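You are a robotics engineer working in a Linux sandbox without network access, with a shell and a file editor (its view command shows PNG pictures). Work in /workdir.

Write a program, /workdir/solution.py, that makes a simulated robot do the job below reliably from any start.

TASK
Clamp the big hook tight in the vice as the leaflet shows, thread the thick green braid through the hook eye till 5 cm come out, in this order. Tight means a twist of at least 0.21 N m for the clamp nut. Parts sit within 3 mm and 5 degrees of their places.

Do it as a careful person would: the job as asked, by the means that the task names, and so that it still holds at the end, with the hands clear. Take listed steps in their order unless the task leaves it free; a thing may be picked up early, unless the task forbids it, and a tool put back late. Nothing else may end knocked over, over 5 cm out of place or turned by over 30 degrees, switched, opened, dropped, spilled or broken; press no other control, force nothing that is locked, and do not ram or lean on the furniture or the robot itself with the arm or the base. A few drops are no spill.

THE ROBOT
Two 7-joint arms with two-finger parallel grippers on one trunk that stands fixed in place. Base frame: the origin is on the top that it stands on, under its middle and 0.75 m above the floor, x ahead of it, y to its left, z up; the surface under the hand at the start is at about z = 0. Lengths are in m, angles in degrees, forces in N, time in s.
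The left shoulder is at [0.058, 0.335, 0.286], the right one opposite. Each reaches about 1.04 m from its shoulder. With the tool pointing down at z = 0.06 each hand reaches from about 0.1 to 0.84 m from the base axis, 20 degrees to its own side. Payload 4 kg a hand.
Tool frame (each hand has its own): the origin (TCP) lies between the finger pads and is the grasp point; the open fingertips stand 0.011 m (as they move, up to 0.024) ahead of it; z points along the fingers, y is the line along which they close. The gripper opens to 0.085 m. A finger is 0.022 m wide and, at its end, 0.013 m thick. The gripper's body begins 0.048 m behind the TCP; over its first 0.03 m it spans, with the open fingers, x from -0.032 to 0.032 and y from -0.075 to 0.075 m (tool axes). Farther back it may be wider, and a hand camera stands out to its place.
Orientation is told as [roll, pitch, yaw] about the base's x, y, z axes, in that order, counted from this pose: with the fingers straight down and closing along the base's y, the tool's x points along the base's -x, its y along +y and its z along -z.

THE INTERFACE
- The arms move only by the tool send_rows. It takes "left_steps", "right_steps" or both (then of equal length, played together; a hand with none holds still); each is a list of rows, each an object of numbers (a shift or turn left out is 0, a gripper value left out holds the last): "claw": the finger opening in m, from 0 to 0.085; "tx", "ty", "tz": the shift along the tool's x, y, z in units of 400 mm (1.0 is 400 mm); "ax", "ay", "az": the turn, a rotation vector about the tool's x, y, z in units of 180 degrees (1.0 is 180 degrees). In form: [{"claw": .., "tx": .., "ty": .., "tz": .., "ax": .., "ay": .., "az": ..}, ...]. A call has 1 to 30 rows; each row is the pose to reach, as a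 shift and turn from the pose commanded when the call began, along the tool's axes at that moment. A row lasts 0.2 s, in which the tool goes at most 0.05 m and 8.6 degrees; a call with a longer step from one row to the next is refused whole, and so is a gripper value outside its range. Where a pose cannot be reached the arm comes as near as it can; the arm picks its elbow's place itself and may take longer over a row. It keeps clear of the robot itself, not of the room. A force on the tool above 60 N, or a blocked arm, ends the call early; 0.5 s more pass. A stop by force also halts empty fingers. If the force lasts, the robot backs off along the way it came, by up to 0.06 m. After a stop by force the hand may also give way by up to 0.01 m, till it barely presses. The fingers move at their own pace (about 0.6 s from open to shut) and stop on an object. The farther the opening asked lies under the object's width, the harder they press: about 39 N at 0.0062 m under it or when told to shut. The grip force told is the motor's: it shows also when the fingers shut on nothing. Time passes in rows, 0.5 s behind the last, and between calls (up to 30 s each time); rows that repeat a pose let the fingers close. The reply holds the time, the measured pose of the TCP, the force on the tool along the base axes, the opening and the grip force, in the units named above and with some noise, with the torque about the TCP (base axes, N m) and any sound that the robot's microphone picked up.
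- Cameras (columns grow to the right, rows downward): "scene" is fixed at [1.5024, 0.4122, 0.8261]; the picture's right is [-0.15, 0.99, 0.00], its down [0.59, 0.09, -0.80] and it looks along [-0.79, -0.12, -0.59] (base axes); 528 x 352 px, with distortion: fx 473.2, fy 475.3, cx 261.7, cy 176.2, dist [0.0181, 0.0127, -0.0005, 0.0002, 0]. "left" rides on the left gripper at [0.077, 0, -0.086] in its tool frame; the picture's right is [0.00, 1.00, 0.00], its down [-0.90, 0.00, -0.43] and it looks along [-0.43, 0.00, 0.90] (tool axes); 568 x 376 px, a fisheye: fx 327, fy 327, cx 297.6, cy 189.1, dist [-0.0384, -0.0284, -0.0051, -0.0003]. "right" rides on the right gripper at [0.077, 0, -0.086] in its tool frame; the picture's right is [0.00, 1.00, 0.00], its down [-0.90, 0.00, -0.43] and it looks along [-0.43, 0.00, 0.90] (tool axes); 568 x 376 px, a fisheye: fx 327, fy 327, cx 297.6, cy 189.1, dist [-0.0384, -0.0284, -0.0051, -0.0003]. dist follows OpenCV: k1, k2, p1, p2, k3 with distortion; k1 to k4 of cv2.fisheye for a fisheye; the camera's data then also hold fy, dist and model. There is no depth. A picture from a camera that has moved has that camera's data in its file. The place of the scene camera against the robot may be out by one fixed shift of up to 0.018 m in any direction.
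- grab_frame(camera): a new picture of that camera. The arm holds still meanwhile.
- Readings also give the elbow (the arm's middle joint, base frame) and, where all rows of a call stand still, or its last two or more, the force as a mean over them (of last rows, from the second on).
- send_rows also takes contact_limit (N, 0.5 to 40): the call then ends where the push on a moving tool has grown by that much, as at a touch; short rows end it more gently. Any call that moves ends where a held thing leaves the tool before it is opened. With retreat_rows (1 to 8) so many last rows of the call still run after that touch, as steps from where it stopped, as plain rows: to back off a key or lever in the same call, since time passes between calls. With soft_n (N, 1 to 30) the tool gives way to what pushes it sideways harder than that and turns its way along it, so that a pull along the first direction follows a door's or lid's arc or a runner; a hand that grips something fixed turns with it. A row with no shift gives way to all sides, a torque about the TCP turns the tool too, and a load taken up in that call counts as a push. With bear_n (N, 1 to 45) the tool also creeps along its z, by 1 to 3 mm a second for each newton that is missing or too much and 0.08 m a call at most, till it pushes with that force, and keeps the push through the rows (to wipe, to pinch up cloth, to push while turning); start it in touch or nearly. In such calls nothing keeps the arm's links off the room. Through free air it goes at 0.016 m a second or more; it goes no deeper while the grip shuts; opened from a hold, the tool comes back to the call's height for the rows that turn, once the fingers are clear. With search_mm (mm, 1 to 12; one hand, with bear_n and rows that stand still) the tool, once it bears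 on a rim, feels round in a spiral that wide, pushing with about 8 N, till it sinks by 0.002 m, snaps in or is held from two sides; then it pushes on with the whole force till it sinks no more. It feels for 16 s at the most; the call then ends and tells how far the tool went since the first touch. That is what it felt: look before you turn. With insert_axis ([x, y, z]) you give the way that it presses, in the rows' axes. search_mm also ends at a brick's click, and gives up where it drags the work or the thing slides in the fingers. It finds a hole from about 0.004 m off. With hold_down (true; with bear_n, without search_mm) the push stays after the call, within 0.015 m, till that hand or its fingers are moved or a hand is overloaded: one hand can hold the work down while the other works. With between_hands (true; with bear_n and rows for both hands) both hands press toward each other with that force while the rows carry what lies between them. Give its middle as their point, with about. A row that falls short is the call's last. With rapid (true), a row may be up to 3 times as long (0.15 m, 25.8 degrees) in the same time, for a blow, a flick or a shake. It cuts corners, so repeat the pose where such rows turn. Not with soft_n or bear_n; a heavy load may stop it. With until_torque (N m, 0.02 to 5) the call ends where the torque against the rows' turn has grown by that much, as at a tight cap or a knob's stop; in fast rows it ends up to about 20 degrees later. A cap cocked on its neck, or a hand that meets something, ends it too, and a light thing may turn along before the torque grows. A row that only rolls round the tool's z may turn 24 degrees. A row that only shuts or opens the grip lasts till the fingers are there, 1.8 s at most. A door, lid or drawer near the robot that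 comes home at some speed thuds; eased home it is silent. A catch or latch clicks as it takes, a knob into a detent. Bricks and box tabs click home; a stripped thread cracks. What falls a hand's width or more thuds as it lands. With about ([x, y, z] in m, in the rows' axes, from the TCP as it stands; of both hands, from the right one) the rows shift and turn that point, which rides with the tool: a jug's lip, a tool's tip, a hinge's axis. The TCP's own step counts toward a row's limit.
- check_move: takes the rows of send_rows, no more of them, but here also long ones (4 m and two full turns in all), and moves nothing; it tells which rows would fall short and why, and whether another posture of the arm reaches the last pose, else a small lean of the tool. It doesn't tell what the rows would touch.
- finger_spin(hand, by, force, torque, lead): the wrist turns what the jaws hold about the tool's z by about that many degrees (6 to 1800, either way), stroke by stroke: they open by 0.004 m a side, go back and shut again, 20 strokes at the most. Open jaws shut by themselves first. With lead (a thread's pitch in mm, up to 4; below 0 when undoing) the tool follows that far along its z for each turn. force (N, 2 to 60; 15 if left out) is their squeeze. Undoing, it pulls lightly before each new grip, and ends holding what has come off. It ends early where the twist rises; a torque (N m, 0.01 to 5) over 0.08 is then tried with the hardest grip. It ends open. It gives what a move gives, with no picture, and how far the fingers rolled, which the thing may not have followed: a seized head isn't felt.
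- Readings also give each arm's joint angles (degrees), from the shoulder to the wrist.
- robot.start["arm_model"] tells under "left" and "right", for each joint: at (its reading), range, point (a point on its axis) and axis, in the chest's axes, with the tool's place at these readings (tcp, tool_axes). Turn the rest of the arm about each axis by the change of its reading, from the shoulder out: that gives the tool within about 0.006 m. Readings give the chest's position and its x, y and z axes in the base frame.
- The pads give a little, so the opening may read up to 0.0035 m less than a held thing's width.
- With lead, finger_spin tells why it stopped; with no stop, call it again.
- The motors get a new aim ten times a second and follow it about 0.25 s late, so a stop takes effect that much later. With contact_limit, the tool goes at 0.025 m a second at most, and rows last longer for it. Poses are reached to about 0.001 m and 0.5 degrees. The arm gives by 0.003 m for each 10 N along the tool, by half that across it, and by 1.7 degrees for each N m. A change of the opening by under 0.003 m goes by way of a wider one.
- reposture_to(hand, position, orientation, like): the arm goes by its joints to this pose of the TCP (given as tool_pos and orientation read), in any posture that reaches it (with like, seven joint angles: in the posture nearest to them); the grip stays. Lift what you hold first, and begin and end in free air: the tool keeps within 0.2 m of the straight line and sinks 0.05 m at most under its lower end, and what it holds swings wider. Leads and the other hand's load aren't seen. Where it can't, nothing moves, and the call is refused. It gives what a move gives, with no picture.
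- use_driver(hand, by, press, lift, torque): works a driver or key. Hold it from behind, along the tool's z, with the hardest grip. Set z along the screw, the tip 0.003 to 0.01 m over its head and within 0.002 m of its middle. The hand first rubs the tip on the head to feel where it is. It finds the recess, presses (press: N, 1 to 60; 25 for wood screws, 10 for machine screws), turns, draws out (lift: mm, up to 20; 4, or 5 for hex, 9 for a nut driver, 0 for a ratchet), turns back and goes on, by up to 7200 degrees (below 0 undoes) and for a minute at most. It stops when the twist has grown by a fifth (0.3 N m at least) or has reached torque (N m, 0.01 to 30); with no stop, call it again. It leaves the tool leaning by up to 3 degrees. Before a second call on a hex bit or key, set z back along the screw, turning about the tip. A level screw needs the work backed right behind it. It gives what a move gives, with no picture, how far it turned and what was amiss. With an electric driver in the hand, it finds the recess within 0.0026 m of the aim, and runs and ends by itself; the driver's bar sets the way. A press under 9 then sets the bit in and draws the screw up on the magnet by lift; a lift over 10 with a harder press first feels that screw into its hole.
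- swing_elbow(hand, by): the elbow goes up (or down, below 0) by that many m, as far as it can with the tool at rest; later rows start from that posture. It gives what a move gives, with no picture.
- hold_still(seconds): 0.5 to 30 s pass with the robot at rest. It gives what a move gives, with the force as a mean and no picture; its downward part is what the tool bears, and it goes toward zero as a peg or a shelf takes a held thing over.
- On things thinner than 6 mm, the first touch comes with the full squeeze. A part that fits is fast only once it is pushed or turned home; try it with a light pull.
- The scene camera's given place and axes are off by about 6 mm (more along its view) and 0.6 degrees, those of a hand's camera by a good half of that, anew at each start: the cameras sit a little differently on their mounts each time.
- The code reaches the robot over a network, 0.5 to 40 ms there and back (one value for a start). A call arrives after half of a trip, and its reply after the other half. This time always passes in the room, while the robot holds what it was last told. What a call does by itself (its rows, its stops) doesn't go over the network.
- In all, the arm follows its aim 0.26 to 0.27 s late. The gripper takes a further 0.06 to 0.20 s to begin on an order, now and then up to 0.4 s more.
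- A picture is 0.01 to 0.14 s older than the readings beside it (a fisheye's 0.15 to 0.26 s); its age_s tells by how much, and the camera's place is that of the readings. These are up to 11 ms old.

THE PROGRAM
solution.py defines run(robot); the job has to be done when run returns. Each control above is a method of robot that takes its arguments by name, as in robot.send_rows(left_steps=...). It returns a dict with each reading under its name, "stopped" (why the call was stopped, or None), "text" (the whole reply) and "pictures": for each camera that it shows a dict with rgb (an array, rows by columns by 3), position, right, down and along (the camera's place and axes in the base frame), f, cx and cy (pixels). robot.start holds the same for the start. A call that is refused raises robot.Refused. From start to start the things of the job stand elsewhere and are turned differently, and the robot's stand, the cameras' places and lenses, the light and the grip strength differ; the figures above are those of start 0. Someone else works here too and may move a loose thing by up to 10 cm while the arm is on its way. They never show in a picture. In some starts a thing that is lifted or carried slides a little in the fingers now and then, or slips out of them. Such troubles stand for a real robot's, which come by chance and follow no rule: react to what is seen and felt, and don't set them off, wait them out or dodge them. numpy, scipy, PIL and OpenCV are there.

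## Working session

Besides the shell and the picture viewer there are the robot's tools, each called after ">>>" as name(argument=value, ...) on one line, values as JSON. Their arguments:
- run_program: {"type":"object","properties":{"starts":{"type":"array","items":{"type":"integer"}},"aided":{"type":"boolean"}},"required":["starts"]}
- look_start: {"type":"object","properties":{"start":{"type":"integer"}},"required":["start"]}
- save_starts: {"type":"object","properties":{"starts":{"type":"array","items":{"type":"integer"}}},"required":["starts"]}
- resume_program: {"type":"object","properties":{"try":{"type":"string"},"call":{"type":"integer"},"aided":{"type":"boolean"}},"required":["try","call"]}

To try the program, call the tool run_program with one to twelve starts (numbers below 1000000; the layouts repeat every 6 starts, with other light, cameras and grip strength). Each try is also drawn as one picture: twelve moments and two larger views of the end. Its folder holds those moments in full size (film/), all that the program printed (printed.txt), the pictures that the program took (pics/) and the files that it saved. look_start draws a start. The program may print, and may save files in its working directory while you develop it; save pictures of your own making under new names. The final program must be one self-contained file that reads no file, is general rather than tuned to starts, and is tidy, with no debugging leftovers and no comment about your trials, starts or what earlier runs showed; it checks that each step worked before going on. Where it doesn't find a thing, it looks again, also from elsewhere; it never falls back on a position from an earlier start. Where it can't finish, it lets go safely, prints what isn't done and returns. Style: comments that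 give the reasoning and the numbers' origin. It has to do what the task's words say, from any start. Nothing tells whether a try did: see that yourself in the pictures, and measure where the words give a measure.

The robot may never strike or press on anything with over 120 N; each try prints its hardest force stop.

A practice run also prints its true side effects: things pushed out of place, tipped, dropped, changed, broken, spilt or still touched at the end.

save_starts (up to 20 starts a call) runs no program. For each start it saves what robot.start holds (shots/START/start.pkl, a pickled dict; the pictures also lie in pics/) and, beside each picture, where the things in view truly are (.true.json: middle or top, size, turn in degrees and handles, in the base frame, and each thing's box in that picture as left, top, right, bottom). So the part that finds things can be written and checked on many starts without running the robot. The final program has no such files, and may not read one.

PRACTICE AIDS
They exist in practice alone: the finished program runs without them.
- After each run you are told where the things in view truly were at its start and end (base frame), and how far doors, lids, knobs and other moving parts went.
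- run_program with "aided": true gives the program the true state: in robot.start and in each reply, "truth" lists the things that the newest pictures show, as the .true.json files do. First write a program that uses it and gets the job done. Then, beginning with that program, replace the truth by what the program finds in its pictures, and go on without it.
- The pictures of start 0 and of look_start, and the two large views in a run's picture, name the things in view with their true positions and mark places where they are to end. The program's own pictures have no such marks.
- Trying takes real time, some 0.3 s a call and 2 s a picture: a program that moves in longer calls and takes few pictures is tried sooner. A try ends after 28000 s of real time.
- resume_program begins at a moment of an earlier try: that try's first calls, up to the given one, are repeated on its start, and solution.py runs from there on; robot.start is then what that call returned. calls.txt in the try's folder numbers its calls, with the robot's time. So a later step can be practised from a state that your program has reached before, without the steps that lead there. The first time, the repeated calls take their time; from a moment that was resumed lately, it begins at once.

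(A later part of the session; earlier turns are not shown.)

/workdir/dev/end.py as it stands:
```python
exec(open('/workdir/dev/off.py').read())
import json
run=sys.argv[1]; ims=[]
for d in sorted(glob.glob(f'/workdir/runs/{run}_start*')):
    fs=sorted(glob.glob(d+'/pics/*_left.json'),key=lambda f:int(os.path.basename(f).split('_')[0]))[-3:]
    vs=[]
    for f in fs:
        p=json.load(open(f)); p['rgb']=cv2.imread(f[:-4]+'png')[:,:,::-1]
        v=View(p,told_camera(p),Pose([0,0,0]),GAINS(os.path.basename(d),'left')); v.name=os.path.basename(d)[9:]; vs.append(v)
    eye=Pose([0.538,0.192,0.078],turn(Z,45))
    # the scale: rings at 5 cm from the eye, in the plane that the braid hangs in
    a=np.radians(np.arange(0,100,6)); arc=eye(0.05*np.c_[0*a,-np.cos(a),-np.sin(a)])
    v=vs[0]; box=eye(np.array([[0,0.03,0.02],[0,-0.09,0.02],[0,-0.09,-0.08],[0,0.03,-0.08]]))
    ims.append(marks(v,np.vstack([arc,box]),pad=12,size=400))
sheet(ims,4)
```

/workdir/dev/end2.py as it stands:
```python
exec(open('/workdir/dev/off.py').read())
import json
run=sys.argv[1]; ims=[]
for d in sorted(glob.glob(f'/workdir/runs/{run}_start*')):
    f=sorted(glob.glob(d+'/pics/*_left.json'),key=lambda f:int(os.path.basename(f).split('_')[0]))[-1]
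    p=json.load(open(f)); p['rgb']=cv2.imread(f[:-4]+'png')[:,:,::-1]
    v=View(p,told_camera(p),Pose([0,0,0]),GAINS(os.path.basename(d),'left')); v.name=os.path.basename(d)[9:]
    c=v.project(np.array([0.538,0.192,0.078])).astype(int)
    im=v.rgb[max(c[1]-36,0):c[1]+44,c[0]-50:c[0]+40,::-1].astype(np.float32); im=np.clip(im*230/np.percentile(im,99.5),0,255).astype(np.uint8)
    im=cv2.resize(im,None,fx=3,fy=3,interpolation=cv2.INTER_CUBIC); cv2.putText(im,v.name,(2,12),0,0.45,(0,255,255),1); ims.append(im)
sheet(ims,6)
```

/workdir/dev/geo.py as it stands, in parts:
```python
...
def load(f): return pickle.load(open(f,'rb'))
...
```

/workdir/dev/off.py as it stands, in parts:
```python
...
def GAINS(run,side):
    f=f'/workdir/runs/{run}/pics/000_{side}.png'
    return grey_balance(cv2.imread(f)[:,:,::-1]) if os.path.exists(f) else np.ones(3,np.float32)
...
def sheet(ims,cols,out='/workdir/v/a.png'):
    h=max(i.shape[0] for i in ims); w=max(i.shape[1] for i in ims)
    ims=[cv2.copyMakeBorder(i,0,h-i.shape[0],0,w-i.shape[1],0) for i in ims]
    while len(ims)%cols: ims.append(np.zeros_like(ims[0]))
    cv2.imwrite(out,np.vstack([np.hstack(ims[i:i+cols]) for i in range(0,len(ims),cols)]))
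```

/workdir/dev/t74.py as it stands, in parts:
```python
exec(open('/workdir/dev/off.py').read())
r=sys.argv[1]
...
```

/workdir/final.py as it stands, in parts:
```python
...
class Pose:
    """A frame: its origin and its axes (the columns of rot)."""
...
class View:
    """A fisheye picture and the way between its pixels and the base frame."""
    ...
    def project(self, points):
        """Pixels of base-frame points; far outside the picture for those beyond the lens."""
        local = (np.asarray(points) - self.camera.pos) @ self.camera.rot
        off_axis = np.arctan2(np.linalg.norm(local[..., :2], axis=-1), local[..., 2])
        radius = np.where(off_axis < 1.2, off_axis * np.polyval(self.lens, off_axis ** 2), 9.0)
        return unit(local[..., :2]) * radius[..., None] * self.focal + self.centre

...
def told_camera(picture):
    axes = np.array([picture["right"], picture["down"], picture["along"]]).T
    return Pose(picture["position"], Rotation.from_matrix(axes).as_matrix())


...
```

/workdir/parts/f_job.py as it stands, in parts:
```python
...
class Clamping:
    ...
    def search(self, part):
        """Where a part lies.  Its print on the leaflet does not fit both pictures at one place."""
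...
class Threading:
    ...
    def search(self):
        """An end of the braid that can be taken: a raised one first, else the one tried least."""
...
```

>>> run_program(starts=[176,177,178,179,1180,2711,61234,140783,390452,512345,777001,901236])

```text
start 176: the program ran to its end; ended at 560 s after 277 calls; force stops 0; side effects: none; picture: runs/071_start176/film.png
truly, at the start (base frame, m): big hook middle [0.674, 0.281, 0.023], turned 45.0 degrees; clamp disc middle [0.755, 0.362, 0.015], turned 45.0 degrees; clamp nut middle [0.805, 0.412, 0.019], turned 45.0 degrees; thick green braid middle [0.64, 0.39, 0.012]; hook eye top [0.719, 0.299, 0.023], turned 45.0 degrees; vice leaflet middle [0.241, 0.162, 0.133], turned 46.0 degrees; kitchen scale middle [0.417, 0.445, 0.009], turned 45.0 degrees; kitchen scale tare button middle [0.517, 0.423, 0.019], slid to -0.0 (shut 0.0, open 0.002); tying vice middle [0.495, 0.177, 0.053], turned 45.0 degrees; lid middle [0.279, 0.633, 0.059], turned 45.0 degrees; rubber stamp middle [0.431, 0.629, 0.039], turned 135.0 degrees; rig tub middle [0.279, 0.633, 0.03], turned 45.0 degrees; batch card middle [0.601, 0.566, 0.0], turned 49.0 degrees; batch card middle [0.527, 0.647, 0.0], turned 45.0 degrees; hook box lid middle [0.124, 0.51, 0.029], turned to -0.0 degrees (shut 0.0, open 160.0); hook box middle [0.124, 0.51, 0.013], turned 69.0 degrees
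truly, at the end (base frame, m): big hook middle [0.493, 0.175, 0.078], turned 46.0 degrees; clamp disc middle [0.471, 0.152, 0.086], turned 42.0 degrees; clamp nut middle [0.47, 0.152, 0.102], turned -17.0 degrees; thick green braid middle [0.571, 0.279, 0.024]; hook eye top [0.538, 0.193, 0.078], turned 46.0 degrees; kitchen scale tare button middle [0.517, 0.423, 0.019], slid to -0.0 (shut 0.0, open 0.002); vice parts board middle [0.688, 0.373, 0.011], turned 45.0 degrees; batch card middle [0.601, 0.566, 0.0], turned 49.0 degrees; kitchen scale middle [0.417, 0.445, 0.009], turned 45.0 degrees; tying vice middle [0.495, 0.177, 0.053], turned 45.0 degrees; rubber stamp middle [0.431, 0.629, 0.039], turned 135.0 degrees; batch card middle [0.527, 0.647, 0.0], turned 45.0 degrees
truly, parts that move: kitchen scale tare button slides from 0 (shut) to 2 (open) mm: -0 at the start, -0 to -0 on the way, -0 at the end; hook box lid turns from 0 (shut) to 160 (open) degrees: -0 at the start, -0 to -0 on the way, -0 at the end; ink pad lid turns from 0 (shut) to 180 (open) degrees: 180 at the start, 180 to 180 on the way, 180 at the end
The hook is clamped tight and the braid hangs through its eye.

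start 177: the program ran to its end; ended at 560 s after 283 calls; force stops 0; side effects: none; picture: runs/071_start177/film.png
truly, at the start (base frame, m): big hook middle [0.659, 0.254, 0.023], turned 44.0 degrees; clamp disc middle [0.742, 0.334, 0.015], turned 44.0 degrees; clamp nut middle [0.792, 0.383, 0.019], turned 44.0 degrees; thick green braid middle [0.627, 0.364, 0.012]; hook eye top [0.704, 0.272, 0.023], turned 44.0 degrees; vice leaflet middle [0.222, 0.18, 0.133], turned 40.0 degrees; tying vice middle [0.495, 0.177, 0.053], turned 45.0 degrees; kitchen scale middle [0.417, 0.445, 0.009], turned 45.0 degrees; kitchen scale tare button middle [0.517, 0.424, 0.019], slid to -0.0 (shut 0.0, open 0.002); rubber stamp middle [0.431, 0.629, 0.039], turned 135.0 degrees; lid middle [0.279, 0.633, 0.059], turned 45.0 degrees; rig tub middle [0.279, 0.633, 0.03], turned 45.0 degrees; batch card middle [0.601, 0.566, 0.0], turned 49.0 degrees; batch card middle [0.527, 0.647, 0.0], turned 45.0 degrees; ink pad middle [0.453, 0.742, 0.008], turned 45.0 degrees; vice parts board middle [0.675, 0.346, 0.011], turned 44.0 degrees
truly, at the end (base frame, m): big hook middle [0.493, 0.174, 0.078], turned 45.0 degrees; clamp disc middle [0.47, 0.153, 0.086], turned 44.0 degrees; clamp nut middle [0.47, 0.152, 0.102], turned -14.0 degrees; thick green braid middle [0.567, 0.275, 0.023]; hook eye top [0.538, 0.192, 0.078], turned 45.0 degrees; kitchen scale tare button middle [0.517, 0.424, 0.019], slid to -0.0 (shut 0.0, open 0.002); vice parts board middle [0.674, 0.346, 0.011], turned 44.0 degrees; batch card middle [0.601, 0.566, 0.0], turned 49.0 degrees; kitchen scale middle [0.417, 0.445, 0.009], turned 45.0 degrees; tying vice middle [0.495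, 0.177, 0.053], turned 45.0 degrees; rubber stamp middle [0.431, 0.629, 0.039], turned 135.0 degrees; batch card middle [0.527, 0.647, 0.0], turned 45.0 degrees
truly, parts that move: kitchen scale tare button slides from 0 (shut) to 2 (open) mm: -0 at the start, -0 to -0 on the way, -0 at the end; hook box lid turns from 0 (shut) to 160 (open) degrees: -0 at the start, -0 to -0 on the way, -0 at the end; ink pad lid turns from 0 (shut) to 180 (open) degrees: 180 at the start, 180 to 180 on the way, 180 at the end
The hook is clamped tight and the braid hangs through its eye.

start 178: the program ran to its end; ended at 645 s after 351 calls; force stops 0; side effects: none; picture: runs/071_start178/film.png
truly, at the start (base frame, m): big hook middle [0.657, 0.269, 0.023], turned 41.0 degrees; clamp disc middle [0.745, 0.344, 0.015], turned 41.0 degrees; clamp nut middle [0.798, 0.39, 0.019], turned 41.0 degrees; thick green braid middle [0.632, 0.38, 0.012]; hook eye top [0.704, 0.284, 0.023], turned 41.0 degrees; vice leaflet middle [0.246, 0.169, 0.133], turned 48.0 degrees; kitchen scale tare button middle [0.517, 0.423, 0.019], slid to -0.0 (shut 0.0, open 0.002); rubber stamp middle [0.431, 0.629, 0.039], turned 135.0 degrees; kitchen scale middle [0.417, 0.445, 0.009], turned 45.0 degrees; batch card middle [0.601, 0.566, 0.0], turned 49.0 degrees; tying vice middle [0.495, 0.177, 0.053], turned 45.0 degrees; batch card middle [0.527, 0.647, 0.0], turned 45.0 degrees; lid middle [0.279, 0.633, 0.059], turned 45.0 degrees; rig tub middle [0.279, 0.633, 0.03], turned 45.0 degrees; ink pad middle [0.453, 0.742, 0.008], turned 45.0 degrees; vice parts board middle [0.678, 0.36, 0.011], turned 41.0 degrees
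truly, at the end (base frame, m): big hook middle [0.493, 0.175, 0.078], turned 46.0 degrees; clamp disc middle [0.47, 0.153, 0.086], turned 40.0 degrees; clamp nut middle [0.47, 0.152, 0.102], turned -17.0 degrees; thick green braid middle [0.568, 0.28, 0.024]; hook eye top [0.538, 0.193, 0.078], turned 46.0 degrees; kitchen scale tare button middle [0.517, 0.423, 0.019], slid to -0.0 (shut 0.0, open 0.002); vice parts board middle [0.678, 0.36, 0.011], turned 41.0 degrees; batch card middle [0.601, 0.566, 0.0], turned 49.0 degrees; kitchen scale middle [0.417, 0.445, 0.009], turned 45.0 degrees; tying vice middle [0.495, 0.177, 0.053], turned 45.0 degrees; rubber stamp middle [0.431, 0.629, 0.039], turned 135.0 degrees; batch card middle [0.527, 0.647, 0.0], turned 45.0 degrees
truly, parts that move: kitchen scale tare button slides from 0 (shut) to 2 (open) mm: -0 at the start, -0 to -0 on the way, -0 at the end; ink pad lid turns from 0 (shut) to 180 (open) degrees: 180 at the start, 180 to 180 on the way, 180 at the end
The hook is clamped tight and the braid hangs through its eye.

start 179: the program ran to its end; ended at 557 s after 280 calls; force stops 0; side effects: none; picture: runs/071_start179/film.png
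truly, at the start (base frame, m): big hook middle [0.677, 0.264, 0.023], turned 43.0 degrees; clamp disc middle [0.761, 0.344, 0.015], turned 43.0 degrees; clamp nut middle [0.812, 0.392, 0.019], turned 43.0 degrees; thick green braid middle [0.646, 0.374, 0.012]; hook eye top [0.723, 0.281, 0.023], turned 43.0 degrees; kitchen scale middle [0.417, 0.445, 0.009], turned 45.0 degrees; kitchen scale tare button middle [0.517, 0.423, 0.019], slid to -0.0 (shut 0.0, open 0.002); vice leaflet middle [0.23, 0.176, 0.133], turned 48.0 degrees; lid middle [0.279, 0.633, 0.059], turned 45.0 degrees; rubber stamp middle [0.431, 0.629, 0.039], turned 135.0 degrees; tying vice middle [0.495, 0.177, 0.053], turned 45.0 degrees; rig tub middle [0.279, 0.633, 0.03], turned 45.0 degrees; batch card middle [0.601, 0.566, 0.0], turned 49.0 degrees; batch card middle [0.527, 0.647, 0.0], turned 45.0 degrees; hook box lid middle [0.124, 0.51, 0.029], turned to -0.0 degrees (shut 0.0, open 160.0); hook box middle [0.124, 0.51, 0.013], turned 69.0 degrees
truly, at the end (base frame, m): big hook middle [0.492, 0.174, 0.078], turned 46.0 degrees; clamp disc middle [0.471, 0.152, 0.086], turned 43.0 degrees; clamp nut middle [0.47, 0.152, 0.102], turned -27.0 degrees; thick green braid middle [0.573, 0.274, 0.023]; hook eye top [0.537, 0.193, 0.078], turned 46.0 degrees; kitchen scale tare button middle [0.517, 0.423, 0.019], slid to -0.0 (shut 0.0, open 0.002); vice parts board middle [0.693, 0.356, 0.011], turned 43.0 degrees; batch card middle [0.601, 0.566, 0.0], turned 49.0 degrees; kitchen scale middle [0.417, 0.445, 0.009], turned 45.0 degrees; tying vice middle [0.495, 0.177, 0.053], turned 45.0 degrees; rubber stamp middle [0.431, 0.629, 0.039], turned 135.0 degrees; batch card middle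 [0.527, 0.647, 0.0], turned 45.0 degrees
truly, parts that move: kitchen scale tare button slides from 0 (shut) to 2 (open) mm: -0 at the start, -0 to -0 on the way, -0 at the end; hook box lid turns from 0 (shut) to 160 (open) degrees: -0 at the start, -0 to -0 on the way, -0 at the end; ink pad lid turns from 0 (shut) to 180 (open) degrees: 180 at the start, 180 to 180 on the way, 180 at the end
The hook is clamped tight and the braid hangs through its eye.

start 1180: the program ran to its end; ended at 615 s after 319 calls; force stops 0; side effects: none; picture: runs/071_start1180/film.png
truly, at the start (base frame, m): big hook middle [0.657, 0.269, 0.023], turned 41.0 degrees; clamp disc middle [0.745, 0.344, 0.015], turned 41.0 degrees; clamp nut middle [0.798, 0.39, 0.019], turned 41.0 degrees; thick green braid middle [0.632, 0.38, 0.012]; hook eye top [0.704, 0.284, 0.023], turned 41.0 degrees; lid middle [0.279, 0.633, 0.059], turned 45.0 degrees; vice leaflet middle [0.246, 0.169, 0.133], turned 48.0 degrees; kitchen scale middle [0.417, 0.445, 0.009], turned 45.0 degrees; rubber stamp middle [0.431, 0.629, 0.039], turned 135.0 degrees; kitchen scale tare button middle [0.517, 0.423, 0.019], slid to -0.0 (shut 0.0, open 0.002); rig tub middle [0.279, 0.633, 0.03], turned 45.0 degrees; tying vice middle [0.495, 0.177, 0.053], turned 45.0 degrees; hook box lid middle [0.124, 0.51, 0.029], turned to -0.0 degrees (shut 0.0, open 160.0); batch card middle [0.527, 0.647, 0.0], turned 45.0 degrees; batch card middle [0.601, 0.566, 0.0], turned 49.0 degrees; hook box middle [0.124, 0.51, 0.013], turned 69.0 degrees
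truly, at the end (base frame, m): big hook middle [0.492, 0.174, 0.078], turned 44.0 degrees; clamp disc middle [0.471, 0.152, 0.086], turned 82.0 degrees; clamp nut middle [0.47, 0.152, 0.102], turned -19.0 degrees; thick green braid middle [0.568, 0.279, 0.023]; hook eye top [0.538, 0.191, 0.078], turned 44.0 degrees; kitchen scale tare button middle [0.517, 0.423, 0.019], slid to -0.0 (shut 0.0, open 0.002); vice parts board middle [0.678, 0.36, 0.011], turned 41.0 degrees; batch card middle [0.601, 0.566, 0.0], turned 49.0 degrees; kitchen scale middle [0.417, 0.445, 0.009], turned 45.0 degrees; tying vice middle [0.495, 0.177, 0.053], turned 45.0 degrees; rubber stamp middle [0.431, 0.629, 0.039], turned 135.0 degrees; batch card middle [0.527, 0.647, 0.0], turned 45.0 degrees
truly, parts that move: kitchen scale tare button slides from 0 (shut) to 2 (open) mm: -0 at the start, -0 to -0 on the way, -0 at the end; hook box lid turns from 0 (shut) to 160 (open) degrees: -0 at the start, -0 to -0 on the way, -0 at the end; ink pad lid turns from 0 (shut) to 180 (open) degrees: 180 at the start, 180 to 180 on the way, 180 at the end
The clamp disc slipped out of the fingers.
The hook is clamped tight and the braid hangs through its eye.

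start 2711: the program ran to its end; ended at 551 s after 271 calls; force stops 0; side effects: none; picture: runs/071_start2711/film.png
truly, at the start (base frame, m): big hook middle [0.677, 0.264, 0.023], turned 43.0 degrees; clamp disc middle [0.761, 0.344, 0.015], turned 43.0 degrees; clamp nut middle [0.812, 0.392, 0.019], turned 43.0 degrees; thick green braid middle [0.646, 0.374, 0.012]; hook eye top [0.723, 0.281, 0.023], turned 43.0 degrees; rubber stamp middle [0.431, 0.629, 0.039], turned 135.0 degrees; vice leaflet middle [0.23, 0.176, 0.133], turned 48.0 degrees; batch card middle [0.527, 0.647, 0.0], turned 45.0 degrees; lid middle [0.279, 0.633, 0.059], turned 45.0 degrees; batch card middle [0.601, 0.566, 0.0], turned 49.0 degrees; kitchen scale middle [0.417, 0.445, 0.009], turned 45.0 degrees; kitchen scale tare button middle [0.517, 0.423, 0.019], slid to -0.0 (shut 0.0, open 0.002); tying vice middle [0.495, 0.177, 0.053], turned 45.0 degrees; ink pad middle [0.453, 0.742, 0.008], turned 45.0 degrees; rig tub middle [0.279, 0.633, 0.03], turned 45.0 degrees; ink pad lid middle [0.401, 0.794, 0.016], turned to 180.0 degrees (shut 0.0, open 180.0)
truly, at the end (base frame, m): big hook middle [0.492, 0.174, 0.078], turned 44.0 degrees; clamp disc middle [0.47, 0.151, 0.086], turned 42.0 degrees; clamp nut middle [0.47, 0.152, 0.102], turned -19.0 degrees; thick green braid middle [0.574, 0.274, 0.023]; hook eye top [0.538, 0.191, 0.078], turned 44.0 degrees; kitchen scale tare button middle [0.517, 0.423, 0.019], slid to -0.0 (shut 0.0, open 0.002); vice parts board middle [0.694, 0.356, 0.011], turned 43.0 degrees; batch card middle [0.601, 0.566, 0.0], turned 49.0 degrees; kitchen scale middle [0.417, 0.445, 0.009], turned 45.0 degrees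; tying vice middle [0.495, 0.177, 0.053], turned 45.0 degrees; rubber stamp middle [0.431, 0.629, 0.039], turned 135.0 degrees; batch card middle [0.527, 0.647, 0.0], turned 45.0 degrees
truly, parts that move: kitchen scale tare button slides from 0 (shut) to 2 (open) mm: -0 at the start, -0 to -0 on the way, -0 at the end; ink pad lid turns from 0 (shut) to 180 (open) degrees: 180 at the start, 180 to 180 on the way, 180 at the end; hook box lid turns from 0 (shut) to 160 (open) degrees: -0 at the start, -0 to -0 on the way, -0 at the end
The hook is clamped tight and the braid hangs through its eye.

start 61234: the program ran to its end; ended at 632 s after 344 calls; force stops 0; side effects: none; picture: runs/071_start61234/film.png
truly, at the start (base frame, m): big hook middle [0.657, 0.269, 0.023], turned 41.0 degrees; clamp disc middle [0.745, 0.344, 0.015], turned 41.0 degrees; clamp nut middle [0.798, 0.39, 0.019], turned 41.0 degrees; thick green braid middle [0.632, 0.38, 0.012]; hook eye top [0.704, 0.284, 0.023], turned 41.0 degrees; rubber stamp middle [0.431, 0.629, 0.039], turned 135.0 degrees; lid middle [0.279, 0.633, 0.059], turned 45.0 degrees; batch card middle [0.527, 0.647, 0.0], turned 45.0 degrees; vice leaflet middle [0.246, 0.169, 0.133], turned 48.0 degrees; kitchen scale middle [0.417, 0.445, 0.009], turned 45.0 degrees; rig tub middle [0.279, 0.633, 0.03], turned 45.0 degrees; ink pad middle [0.453, 0.742, 0.008], turned 45.0 degrees; kitchen scale tare button middle [0.517, 0.423, 0.019], slid to -0.0 (shut 0.0, open 0.002); batch card middle [0.601, 0.566, 0.0], turned 49.0 degrees; ink pad lid middle [0.401, 0.794, 0.016], turned to 180.0 degrees (shut 0.0, open 180.0); tying vice middle [0.495, 0.177, 0.053], turned 45.0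 degrees
truly, at the end (base frame, m): big hook middle [0.493, 0.174, 0.078], turned 44.0 degrees; clamp disc middle [0.471, 0.152, 0.086], turned 78.0 degrees; clamp nut middle [0.47, 0.152, 0.102], turned -19.0 degrees; thick green braid middle [0.568, 0.28, 0.023]; hook eye top [0.538, 0.192, 0.078], turned 44.0 degrees; kitchen scale tare button middle [0.517, 0.423, 0.019], slid to -0.0 (shut 0.0, open 0.002); vice parts board middle [0.678, 0.36, 0.011], turned 41.0 degrees; batch card middle [0.601, 0.566, 0.0], turned 49.0 degrees; kitchen scale middle [0.417, 0.445, 0.009], turned 45.0 degrees; tying vice middle [0.495, 0.177, 0.053], turned 45.0 degrees; rubber stamp middle [0.431, 0.629, 0.039], turned 135.0 degrees; batch card middle [0.527, 0.647, 0.0], turned 45.0 degrees
truly, parts that move: kitchen scale tare button slides from 0 (shut) to 2 (open) mm: -0 at the start, -0 to -0 on the way, -0 at the end; ink pad lid turns from 0 (shut) to 180 (open) degrees: 180 at the start, 180 to 180 on the way, 180 at the end; hook box lid turns from 0 (shut) to 160 (open) degrees: -0 at the start, -0 to -0 on the way, -0 at the end
The clamp disc slipped out of the fingers.
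The hook is clamped tight and the braid hangs through its eye.

start 140783: the program ran to its end; ended at 573 s after 292 calls; force stops 0; side effects: none; picture: runs/071_start140783/film.png
truly, at the start (base frame, m): big hook middle [0.677, 0.264, 0.023], turned 43.0 degrees; clamp disc middle [0.761, 0.344, 0.015], turned 43.0 degrees; clamp nut middle [0.812, 0.392, 0.019], turned 43.0 degrees; thick green braid middle [0.646, 0.374, 0.012]; hook eye top [0.723, 0.281, 0.023], turned 43.0 degrees; rubber stamp middle [0.431, 0.629, 0.039], turned 135.0 degrees; kitchen scale tare button middle [0.517, 0.423, 0.019], slid to -0.0 (shut 0.0, open 0.002); batch card middle [0.601, 0.566, 0.0], turned 49.0 degrees; vice leaflet middle [0.23, 0.176, 0.133], turned 48.0 degrees; batch card middle [0.527, 0.647, 0.0], turned 45.0 degrees; kitchen scale middle [0.417, 0.445, 0.009], turned 45.0 degrees; lid middle [0.279, 0.633, 0.059], turned 45.0 degrees; tying vice middle [0.495, 0.177, 0.053], turned 45.0 degrees; ink pad middle [0.453, 0.742, 0.008], turned 45.0 degrees; rig tub middle [0.279, 0.633, 0.03], turned 45.0 degrees; ink pad lid middle [0.401, 0.794, 0.016], turned to 180.0 degrees (shut 0.0, open 180.0)
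truly, at the end (base frame, m): big hook middle [0.492, 0.174, 0.078], turned 45.0 degrees; clamp disc middle [0.471, 0.151, 0.086], turned 42.0 degrees; clamp nut middle [0.47, 0.152, 0.102], turned -15.0 degrees; thick green braid middle [0.574, 0.275, 0.023]; hook eye top [0.537, 0.192, 0.078], turned 45.0 degrees; kitchen scale tare button middle [0.517, 0.423, 0.019], slid to -0.0 (shut 0.0, open 0.002); vice parts board middle [0.694, 0.356, 0.011], turned 43.0 degrees; batch card middle [0.601, 0.566, 0.0], turned 49.0 degrees; kitchen scale middle [0.417, 0.445, 0.009], turned 45.0 degrees; tying vice middle [0.495, 0.177, 0.053], turned 45.0 degrees; rubber stamp middle [0.431, 0.629, 0.039], turned 135.0 degrees; batch card middle [0.527, 0.647, 0.0], turned 45.0 degrees
truly, parts that move: kitchen scale tare button slides from 0 (shut) to 2 (open) mm: -0 at the start, -0 to -0 on the way, -0 at the end; ink pad lid turns from 0 (shut) to 180 (open) degrees: 180 at the start, 180 to 180 on the way, 180 at the end
The hook is clamped tight and the braid hangs through its eye.

start 390452: the program ran to its end; ended at 569 s after 290 calls; force stops 0; side effects: none; picture: runs/071_start390452/film.png
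truly, at the start (base frame, m): big hook middle [0.674, 0.281, 0.023], turned 45.0 degrees; clamp disc middle [0.755, 0.362, 0.015], turned 45.0 degrees; clamp nut middle [0.805, 0.412, 0.019], turned 45.0 degrees; thick green braid middle [0.64, 0.39, 0.012]; hook eye top [0.719, 0.299, 0.023], turned 45.0 degrees; lid middle [0.279, 0.633, 0.059], turned 45.0 degrees; vice leaflet middle [0.241, 0.162, 0.133], turned 46.0 degrees; kitchen scale middle [0.417, 0.445, 0.009], turned 45.0 degrees; rubber stamp middle [0.431, 0.629, 0.039], turned 135.0 degrees; rig tub middle [0.279, 0.633, 0.03], turned 45.0 degrees; kitchen scale tare button middle [0.517, 0.423, 0.019], slid to -0.0 (shut 0.0, open 0.002); tying vice middle [0.495, 0.177, 0.053], turned 45.0 degrees; hook box lid middle [0.124, 0.51, 0.029], turned to -0.0 degrees (shut 0.0, open 160.0); batch card middle [0.527, 0.647, 0.0], turned 45.0 degrees; hook box middle [0.124, 0.51, 0.013], turned 69.0 degrees; batch card middle [0.601, 0.566, 0.0], turned 49.0 degrees
truly, at the end (base frame, m): big hook middle [0.493, 0.174, 0.078], turned 45.0 degrees; clamp disc middle [0.471, 0.152, 0.086], turned 42.0 degrees; clamp nut middle [0.47, 0.152, 0.102], turned -17.0 degrees; thick green braid middle [0.57, 0.276, 0.024]; hook eye top [0.538, 0.193, 0.078], turned 45.0 degrees; kitchen scale tare button middle [0.517, 0.423, 0.019], slid to -0.0 (shut 0.0, open 0.002); vice parts board middle [0.688, 0.373, 0.011], turned 45.0 degrees; batch card middle [0.601, 0.566, 0.0], turned 49.0 degrees; kitchen scale middle [0.417, 0.445, 0.009], turned 45.0 degrees; tying vice middle [0.495, 0.176, 0.053], turned 45.0 degrees; rubber stamp middle [0.431, 0.629, 0.039], turned 135.0 degrees; batch card middle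 [0.527, 0.647, 0.0], turned 45.0 degrees
truly, parts that move: kitchen scale tare button slides from 0 (shut) to 2 (open) mm: -0 at the start, -0 to -0 on the way, -0 at the end; hook box lid turns from 0 (shut) to 160 (open) degrees: -0 at the start, -0 to -0 on the way, -0 at the end; ink pad lid turns from 0 (shut) to 180 (open) degrees: 180 at the start, 180 to 180 on the way, 180 at the end
The hook is clamped tight and the braid hangs through its eye.

start 512345: the program ran to its end; ended at 563 s after 284 calls; force stops 0; side effects: none; picture: runs/071_start512345/film.png
truly, at the start (base frame, m): big hook middle [0.677, 0.264, 0.023], turned 43.0 degrees; clamp disc middle [0.761, 0.344, 0.015], turned 43.0 degrees; clamp nut middle [0.812, 0.392, 0.019], turned 43.0 degrees; thick green braid middle [0.646, 0.374, 0.012]; hook eye top [0.723, 0.281, 0.023], turned 43.0 degrees; kitchen scale tare button middle [0.517, 0.423, 0.019], slid to -0.0 (shut 0.0, open 0.002); vice leaflet middle [0.23, 0.176, 0.133], turned 48.0 degrees; kitchen scale middle [0.417, 0.445, 0.009], turned 45.0 degrees; tying vice middle [0.495, 0.177, 0.053], turned 45.0 degrees; rubber stamp middle [0.431, 0.629, 0.039], turned 135.0 degrees; lid middle [0.279, 0.633, 0.059], turned 45.0 degrees; batch card middle [0.601, 0.566, 0.0], turned 49.0 degrees; batch card middle [0.527, 0.647, 0.0], turned 45.0 degrees; rig tub middle [0.279, 0.633, 0.03], turned 45.0 degrees; vice parts board middle [0.694, 0.356, 0.011], turned 43.0 degrees; ink pad middle [0.453, 0.742, 0.008], turned 45.0 degrees
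truly, at the end (base frame, m): big hook middle [0.493, 0.174, 0.078], turned 44.0 degrees; clamp disc middle [0.471, 0.152, 0.086], turned 43.0 degrees; clamp nut middle [0.47, 0.152, 0.102], turned -20.0 degrees; thick green braid middle [0.574, 0.273, 0.023]; hook eye top [0.538, 0.191, 0.078], turned 44.0 degrees; kitchen scale tare button middle [0.517, 0.423, 0.019], slid to -0.0 (shut 0.0, open 0.002); vice parts board middle [0.694, 0.356, 0.011], turned 43.0 degrees; batch card middle [0.601, 0.566, 0.0], turned 49.0 degrees; kitchen scale middle [0.417, 0.445, 0.009], turned 45.0 degrees; tying vice middle [0.495, 0.177, 0.053], turned 45.0 degrees; rubber stamp middle [0.431, 0.629, 0.039], turned 135.0 degrees; batch card middle [0.527, 0.647, 0.0], turned 45.0 degrees
truly, parts that move: kitchen scale tare button slides from 0 (shut) to 2 (open) mm: -0 at the start, -0 to -0 on the way, -0 at the end; ink pad lid turns from 0 (shut) to 180 (open) degrees: 180 at the start, 180 to 180 on the way, 180 at the end
The hook is clamped tight and the braid hangs through its eye.

start 777001: the program ran to its end; ended at 578 s after 294 calls; force stops 0; side effects: none; picture: runs/071_start777001/film.png
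truly, at the start (base frame, m): big hook middle [0.67, 0.288, 0.023], turned 44.0 degrees; clamp disc middle [0.752, 0.368, 0.015], turned 44.0 degrees; clamp nut middle [0.803, 0.417, 0.019], turned 44.0 degrees; thick green braid middle [0.637, 0.397, 0.012]; hook eye top [0.715, 0.305, 0.023], turned 44.0 degrees; rubber stamp middle [0.431, 0.629, 0.039], turned 135.0 degrees; lid middle [0.279, 0.633, 0.059], turned 45.0 degrees; batch card middle [0.527, 0.647, 0.0], turned 45.0 degrees; kitchen scale middle [0.417, 0.445, 0.009], turned 45.0 degrees; ink pad middle [0.453, 0.742, 0.008], turned 45.0 degrees; batch card middle [0.601, 0.566, 0.0], turned 49.0 degrees; vice leaflet middle [0.227, 0.182, 0.133], turned 38.0 degrees; kitchen scale tare button middle [0.517, 0.423, 0.019], slid to -0.0 (shut 0.0, open 0.002); rig tub middle [0.279, 0.633, 0.03], turned 45.0 degrees; tying vice middle [0.495, 0.177, 0.053], turned 45.0 degrees; ink pad lid middle [0.401, 0.794, 0.016], turned to 180.0 degrees (shut 0.0, open 180.0)
truly, at the end (base frame, m): big hook middle [0.493, 0.174, 0.078], turned 45.0 degrees; clamp disc middle [0.47, 0.153, 0.086], turned 41.0 degrees; clamp nut middle [0.47, 0.152, 0.102], turned -22.0 degrees; thick green braid middle [0.568, 0.278, 0.023]; hook eye top [0.538, 0.192, 0.078], turned 45.0 degrees; kitchen scale tare button middle [0.517, 0.423, 0.019], slid to -0.0 (shut 0.0, open 0.002); vice parts board middle [0.685, 0.38, 0.011], turned 44.0 degrees; batch card middle [0.601, 0.566, 0.0], turned 49.0 degrees; kitchen scale middle [0.417, 0.445, 0.009], turned 45.0 degrees; tying vice middle [0.495, 0.177, 0.053], turned 45.0 degrees; rubber stamp middle [0.431, 0.629, 0.039], turned 135.0 degrees; batch card middle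 [0.527, 0.647, 0.0], turned 45.0 degrees
truly, parts that move: kitchen scale tare button slides from 0 (shut) to 2 (open) mm: -0 at the start, -0 to -0 on the way, -0 at the end; ink pad lid turns from 0 (shut) to 180 (open) degrees: 180 at the start, 180 to 180 on the way, 180 at the end; hook box lid turns from 0 (shut) to 160 (open) degrees: -0 at the start, -0 to -0 on the way, -0 at the end
The hook is clamped tight and the braid hangs through its eye.

start 901236: the program ran to its end; ended at 580 s after 305 calls; force stops 0; side effects: none; picture: runs/071_start901236/film.png
truly, at the start (base frame, m): big hook middle [0.658, 0.279, 0.023], turned 40.0 degrees; clamp disc middle [0.746, 0.354, 0.015], turned 40.0 degrees; clamp nut middle [0.8, 0.399, 0.019], turned 40.0 degrees; thick green braid middle [0.634, 0.391, 0.012]; hook eye top [0.705, 0.294, 0.023], turned 40.0 degrees; vice leaflet middle [0.24, 0.184, 0.133], turned 45.0 degrees; lid middle [0.279, 0.633, 0.059], turned 45.0 degrees; kitchen scale middle [0.417, 0.445, 0.009], turned 45.0 degrees; rubber stamp middle [0.431, 0.629, 0.039], turned 135.0 degrees; tying vice middle [0.495, 0.177, 0.053], turned 45.0 degrees; rig tub middle [0.279, 0.633, 0.03], turned 45.0 degrees; kitchen scale tare button middle [0.517, 0.423, 0.019], slid to -0.0 (shut 0.0, open 0.002); hook box lid middle [0.124, 0.51, 0.029], turned to -0.0 degrees (shut 0.0, open 160.0); batch card middle [0.527, 0.647, 0.0], turned 45.0 degrees; hook box middle [0.124, 0.51, 0.013], turned 69.0 degrees; batch card middle [0.601, 0.566, 0.0], turned 49.0 degrees
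truly, at the end (base frame, m): big hook middle [0.493, 0.174, 0.078], turned 44.0 degrees; clamp disc middle [0.471, 0.152, 0.086], turned 38.0 degrees; clamp nut middle [0.47, 0.152, 0.102], turned -20.0 degrees; thick green braid middle [0.569, 0.279, 0.023]; hook eye top [0.538, 0.192, 0.078], turned 44.0 degrees; vice parts board middle [0.68, 0.37, 0.011], turned 40.0 degrees; batch card middle [0.601, 0.566, 0.0], turned 49.0 degrees; kitchen scale middle [0.417, 0.445, 0.009], turned 45.0 degrees; tying vice middle [0.495, 0.177, 0.053], turned 45.0 degrees; rubber stamp middle [0.431, 0.629, 0.039], turned 135.0 degrees; batch card middle [0.527, 0.647, 0.0], turned 45.0 degrees
truly, parts that move: kitchen scale tare button slides from 0 (shut) to 2 (open) mm: -0 at the start, -0 to -0 on the way, -0 at the end; hook box lid turns from 0 (shut) to 160 (open) degrees: -0 at the start, -0 to -0 on the way, -0 at the end; ink pad lid turns from 0 (shut) to 180 (open) degrees: 180 at the start, 180 to 180 on the way, 180 at the end
The hook is clamped tight and the braid hangs through its eye.
```

```bash
cd /workdir && python dev/end.py 071 && cp v/a.png v/e1.png && python dev/end2.py 071 && cp v/a.png v/e2.png; python - <<'E'
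import re,itertools
for s in (178,1180,61234,901236):
    L=open(f'/workdir/runs/071_start{s}/calls.txt').read().splitlines()
    seq=[]
    for l in L:
        m=re.search(r'(send_rows|grab_frame|hold_still|finger_spin|reposture_to)',l)
        if m: seq.append({'send_rows':'r','grab_frame':'G','hold_still':'h','finger_spin':'S','reposture_to':'P'}[m.group(1)])
    print(s,''.join(seq))
E
```

```text
178 rPrPrhGrhGrrhGrhGrhGrhGrhGrhGrhGrrrhGrhGrhGrhGrhGrhGrhGrrrhGrhGrhGrhGrrrrrrrhGrrrrrrrrrrhGrhGrhGrhGrhGrrhGrhGrrrrrrrrrhGrrrrrrrrrhGrhGrhGrhGrhGrrhGrhGrrrrrrrhGrrrrrrrrrhGrhGrhGrrrrrrrrrSSSrrrrrrrhGrhGrhGrhGrhGrhGrhGrhGrrhGrhGrrrrrhrrhrrhrrhrrhrrhrrhrrhrrhrrhrrhrrhrrhrrhrrhrrhrrhrrhrrhrrhrrhrrhrrhrrhrrhrrhGhGrrrrrrhGrrrrrrrhrrhrrrrrrrhGrrrrrhGrhGrhGr
1180 rPrPrhGrhGrrhGrhGrhGrhGrhGrhGrhGrrrhGrhGrhGrhGrhGrhGrhGrrrhGrhGrhGrhGrrrrrhGrrrrrrrrrhGrhGrhGrhGrhGrrhGrhGrrrrrrrrrhGrhGrhGrhGrhGrhGrhGrhGrhGrhGrhGrhGrhGrrrrrrrhGrrrrrrrhGrhGrhGrhGrhGrrhGrhGrrrrrrrhGrrrrrrrrrhGrhGrhGrrrrrrrSSSrrrrrrrrrhGrhGrhGrhGrhGrhGrhGrhGrrhGrhGrrrrrrhrrhGhGrrrrrrrhGrrrrrhrrhrrrrrrrhGrrrrrhGrhGrhGr
61234 rPrPrhGrhGrrhGrhGrhGrhGrhGrhGrhGrrrhGrhGrhGrhGrhGrhGrhGrrrhGrhGrhGrhGrrrrrrrhGrrrrrrrrrhGrhGrhGrhGrhGrrhGrhGrrrrrrrrrrhGrhGrhGrhGrhGrhGrhGrhGrhGrhGrhGrhGrhGrrrrrrrhGrrrrrrrrrhGrhGrhGrhGrhGrrhGrhGrrrrrrrrhGrrrrrrrrhGrhGrhGrrrrrrrSSSrrrrrrrrrhGrhGrhGrhGrhGrhGrhGrhGrrhGrhGrrrrrrrhrrhrrhrrhrrhGhGrrrrrrrhGrrrrrrrrrhrrhrrhrrhrrrrrrrhGrrrrrhGrhGrhGr
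901236 rPrPrhGrhGrrhGrhGrhGrhGrhGrhGrhGrrrhGrhGrhGrhGrhGrhGrhGrrrhGrhGrhGrhGrrrrrrrhGrrrrrrrrrrhGrhGrhGrhGrhGrrhGrhGrrrrrrrrrhGrrrrrrrrrhGrhGrhGrhGrhGrrhGrhGrrrrrrrrhGrrrrrrrrhGrhGrhGrrrrrrrrrrSSSrrrrrrrrrhGrhGrhGrhGrhGrhGrhGrhGrrhGrhGrrrrrrrhrrhrrhrrhrrhrrhrrhGhGrrrrrrrrhGrrrrrrrrhrrhrrhrrrrrrrhGrrrrrhGrhGrhGr
```

View /workdir/v/e1.png

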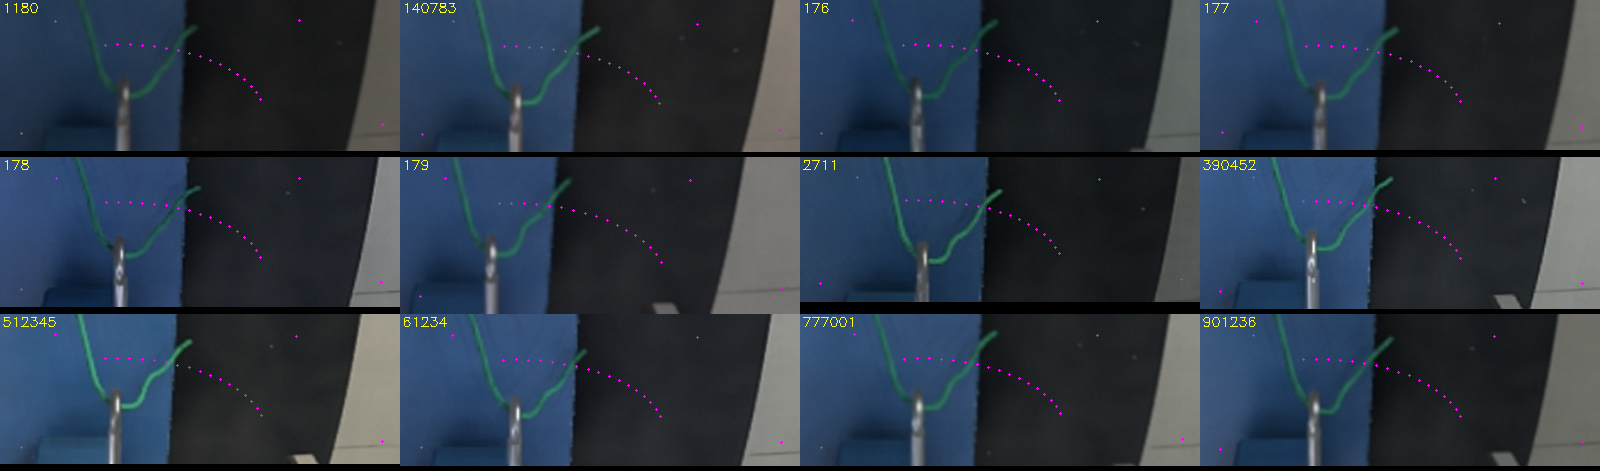

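View /workdir/v/e2.png

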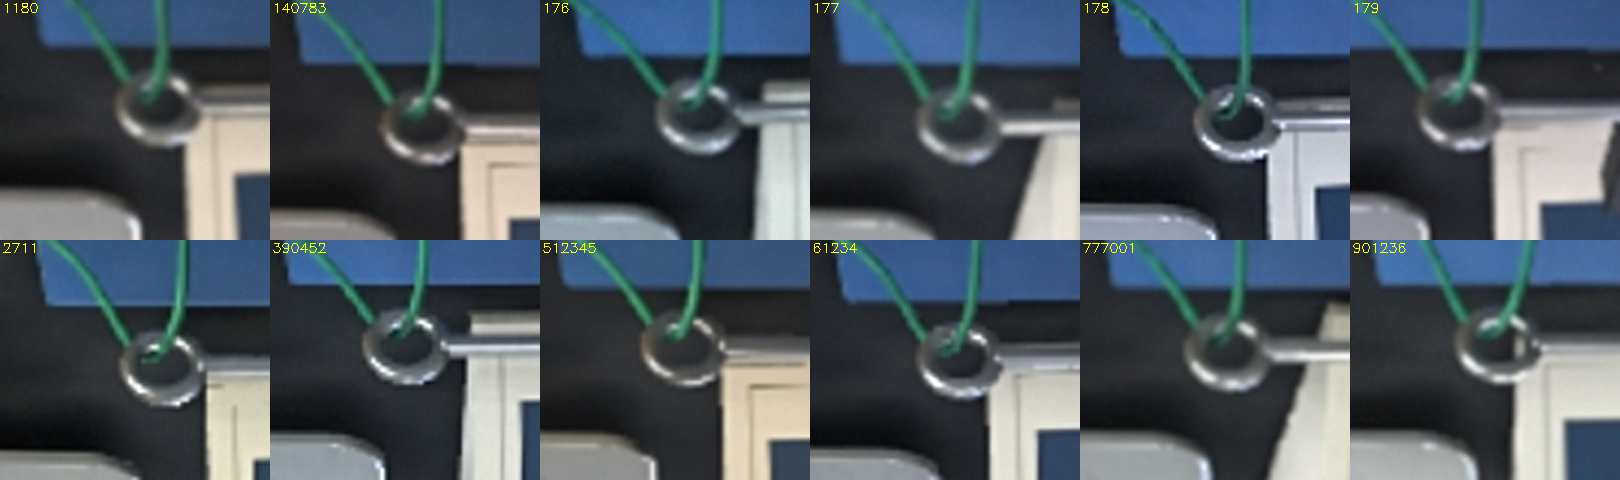

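```bash
cd /workdir && cat dev/off.py | head -60; grep -n "DISC" -A6 parts/c_find.py | head -70; ls runs/071_start61234/pics | grep png | tr '\n' ' '
```

```text
import sys,pickle,time,glob,os
exec(''.join(open(f'/workdir/parts/{n}.py').read() for n in('a_head','b_vision','c_find','d_braid','e_hand','f_job')))
np.set_printoptions(precision=2,suppress=True,linewidth=200)
import functools
@functools.cache
def GAINS(run,side):
    f=f'/workdir/runs/{run}/pics/000_{side}.png'
    return grey_balance(cv2.imread(f)[:,:,::-1]) if os.path.exists(f) else np.ones(3,np.float32)
def V(run,n,mount=None):
    f=glob.glob(f'/workdir/runs/{run}/{n}*.pkl')[0]; p=pickle.load(open(f,'rb')); tool=Pose(p['p'],p['R'])
    mount=mount or (Pose(*p['mount']) if 'mount' in p else tool.inverse()@told_camera(p)); v=View(p,tool,mount,GAINS(run,'left' if os.path.basename(f).split('_')[0][-1]=='l' else 'right')); v.mount=mount; v.truth=p['truth']; v.name=run[4:]+' '+os.path.basename(f)[:-4]
    v.vice=p.get('vice') and Pose(*p['vice']); v.eye=p.get('eye') and Pose(*p['eye']); return v
def VS(run,key): return [V(run,os.path.basename(f)[:-4]) for f in sorted(glob.glob(f'/workdir/runs/{run}/*{key}*.pkl'),key=lambda f:int(os.path.basename(f).split('_')[0][:-1]))]
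def TR(v,name):
    for t in v.truth or []:
        if t['name']==name: return t
def overlay(v,shape,pose,sc=3,pad=25,size=None):
    P,N,C=shape(pose.inverse()(v.camera.pos)); return marks(v,pose(P),sc,pad,size)
def marks(v,P,sc=3,pad=25,size=None):
    px=v.project(P); px=px[v.sees(px)]
    if not len(px): return np.zeros((10,10,3),np.uint8)
    a=np.maximum(px.min(0)-pad,0).astype(int); b=(px.max(0)+pad).astype(int)
    im=v.rgb[a[1]:b[1],a[0]:b[0],::-1]
    if size: sc=size/max(im.shape[:2])
    im=cv2.resize(np.ascontiguousarray(im),None,fx=sc,fy=sc,interpolation=cv2.INTER_CUBIC)
    for q in (px-a+0.5)*sc-0.5: cv2.circle(im,tuple(np.rint(q).astype(int).tolist()),1,(255,0,255),-1)
    cv2.putText(im,getattr(v,'name',''),(2,12),0,0.45,(0,255,255),1)
    return im
def plain(v,sc=1):
    im=cv2.resize(v.rgb[:,:,::-1].copy(),None,fx=sc,fy=sc,interpolation=cv2.INTER_AREA); cv2.putText(im,v.name,(2,12),0,0.45,(0,255,255),1); return im
def draw(v,lines=None):
    im=plain(v); im[braid_strength(v)>0]=(0,255,255)
    for l in (braid_ends(v) if lines is None else lines):
        cv2.polylines(im,[np.rint(l).astype(np.int32)],False,(0,0,255),1); cv2.circle(im,tuple(np.rint(l[0]).astype(int).tolist()),5,(255,0,255),1)
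    return im
def sheet(ims,cols,out='/workdir/v/a.png'):
    h=max(i.shape[0] for i in ims); w=max(i.shape[1] for i in ims)
    ims=[cv2.copyMakeBorder(i,0,h-i.shape[0],0,w-i.shape[1],0) for i in ims]
    while len(ims)%cols: ims.append(np.zeros_like(ims[0]))
    cv2.imwrite(out,np.vstack([np.hstack(ims[i:i+cols]) for i in range(0,len(ims),cols)]))
189:DISC = Round("clamp disc", 23.6 * MM, 12 * MM, 0.0, 5.2 * MM, YELLOW, reach=21.5 * MM, seat=PLATE_TOP + 4 * MM)
190-# The nut slides 6 mm onto the stud's plain tip before the thread begins.
191-NUT = Round("clamp nut", 15.9 * MM, 19 * MM, 6.4 * MM, 4.3 * MM, RED, reach=23.5 * MM, seat=STUD_TOP - 6 * MM)
192-
193-
000_left.png 000_right.png 000_scene.png 008_left.png 012_left.png 017_left.png 020_left.png 024_left.png 027_left.png 031_left.png 034_left.png 038_left.png 045_right.png 048_right.png 052_right.png 055_right.png 059_right.png 062_right.png 066_right.png 073_left.png 076_left.png 080_left.png 083_left.png 094_left.png 107_left.png 110_left.png 114_left.png 117_left.png 121_left.png 126_left.png 129_left.png 143_left.png 146_left.png 149_left.png 153_left.png 156_left.png 159_left.png 163_left.png 166_left.png 169_left.png 173_left.png 176_left.png 179_left.png 183_left.png 193_left.png 205_left.png 208_left.png 211_left.png 215_left.png 218_left.png 222_left.png 225_left.png 236_left.png 247_left.png 250_left.png 254_left.png 278_left.png 281_left.png 284_left.png 288_left.png 291_left.png 294_left.png 297_left.png 300_left.png 304_left.png 307_left.png 329_left.png 332_right.png 341_left.png 370_right.png 377_left.png 381_left.png 384_left.png 
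```

```bash
cd /workdir && python - <<'E'
exec(open('/workdir/dev/off.py').read())
import json
d='/workdir/runs/071_start61234/pics/'
ims=[]
for n,pt in ((129,[0.745,0.344,0.015]),(205,[0.471,0.152,0.086]),(208,[0.471,0.152,0.086]),(211,[0.471,0.152,0.086]),(278,[0.471,0.152,0.09]),(284,[0.471,0.152,0.09])):
    f=d+f'{n}_left.json'; p=json.load(open(f)); p['rgb']=cv2.imread(f[:-4]+'png')[:,:,::-1]
    v=View(p,told_camera(p),Pose([0,0,0]),GAINS('071_start61234','left'))
    c=v.project(np.array(pt)).astype(int)
    im=v.rgb[max(c[1]-50,0):c[1]+50,max(c[0]-55,0):c[0]+55,::-1]
    im=cv2.resize(np.ascontiguousarray(im),None,fx=4,fy=4,interpolation=cv2.INTER_CUBIC); cv2.putText(im,str(n),(2,12),0,0.45,(0,255,255),1); ims.append(im)
sheet(ims,3)
E
```

```text
(no output)
```

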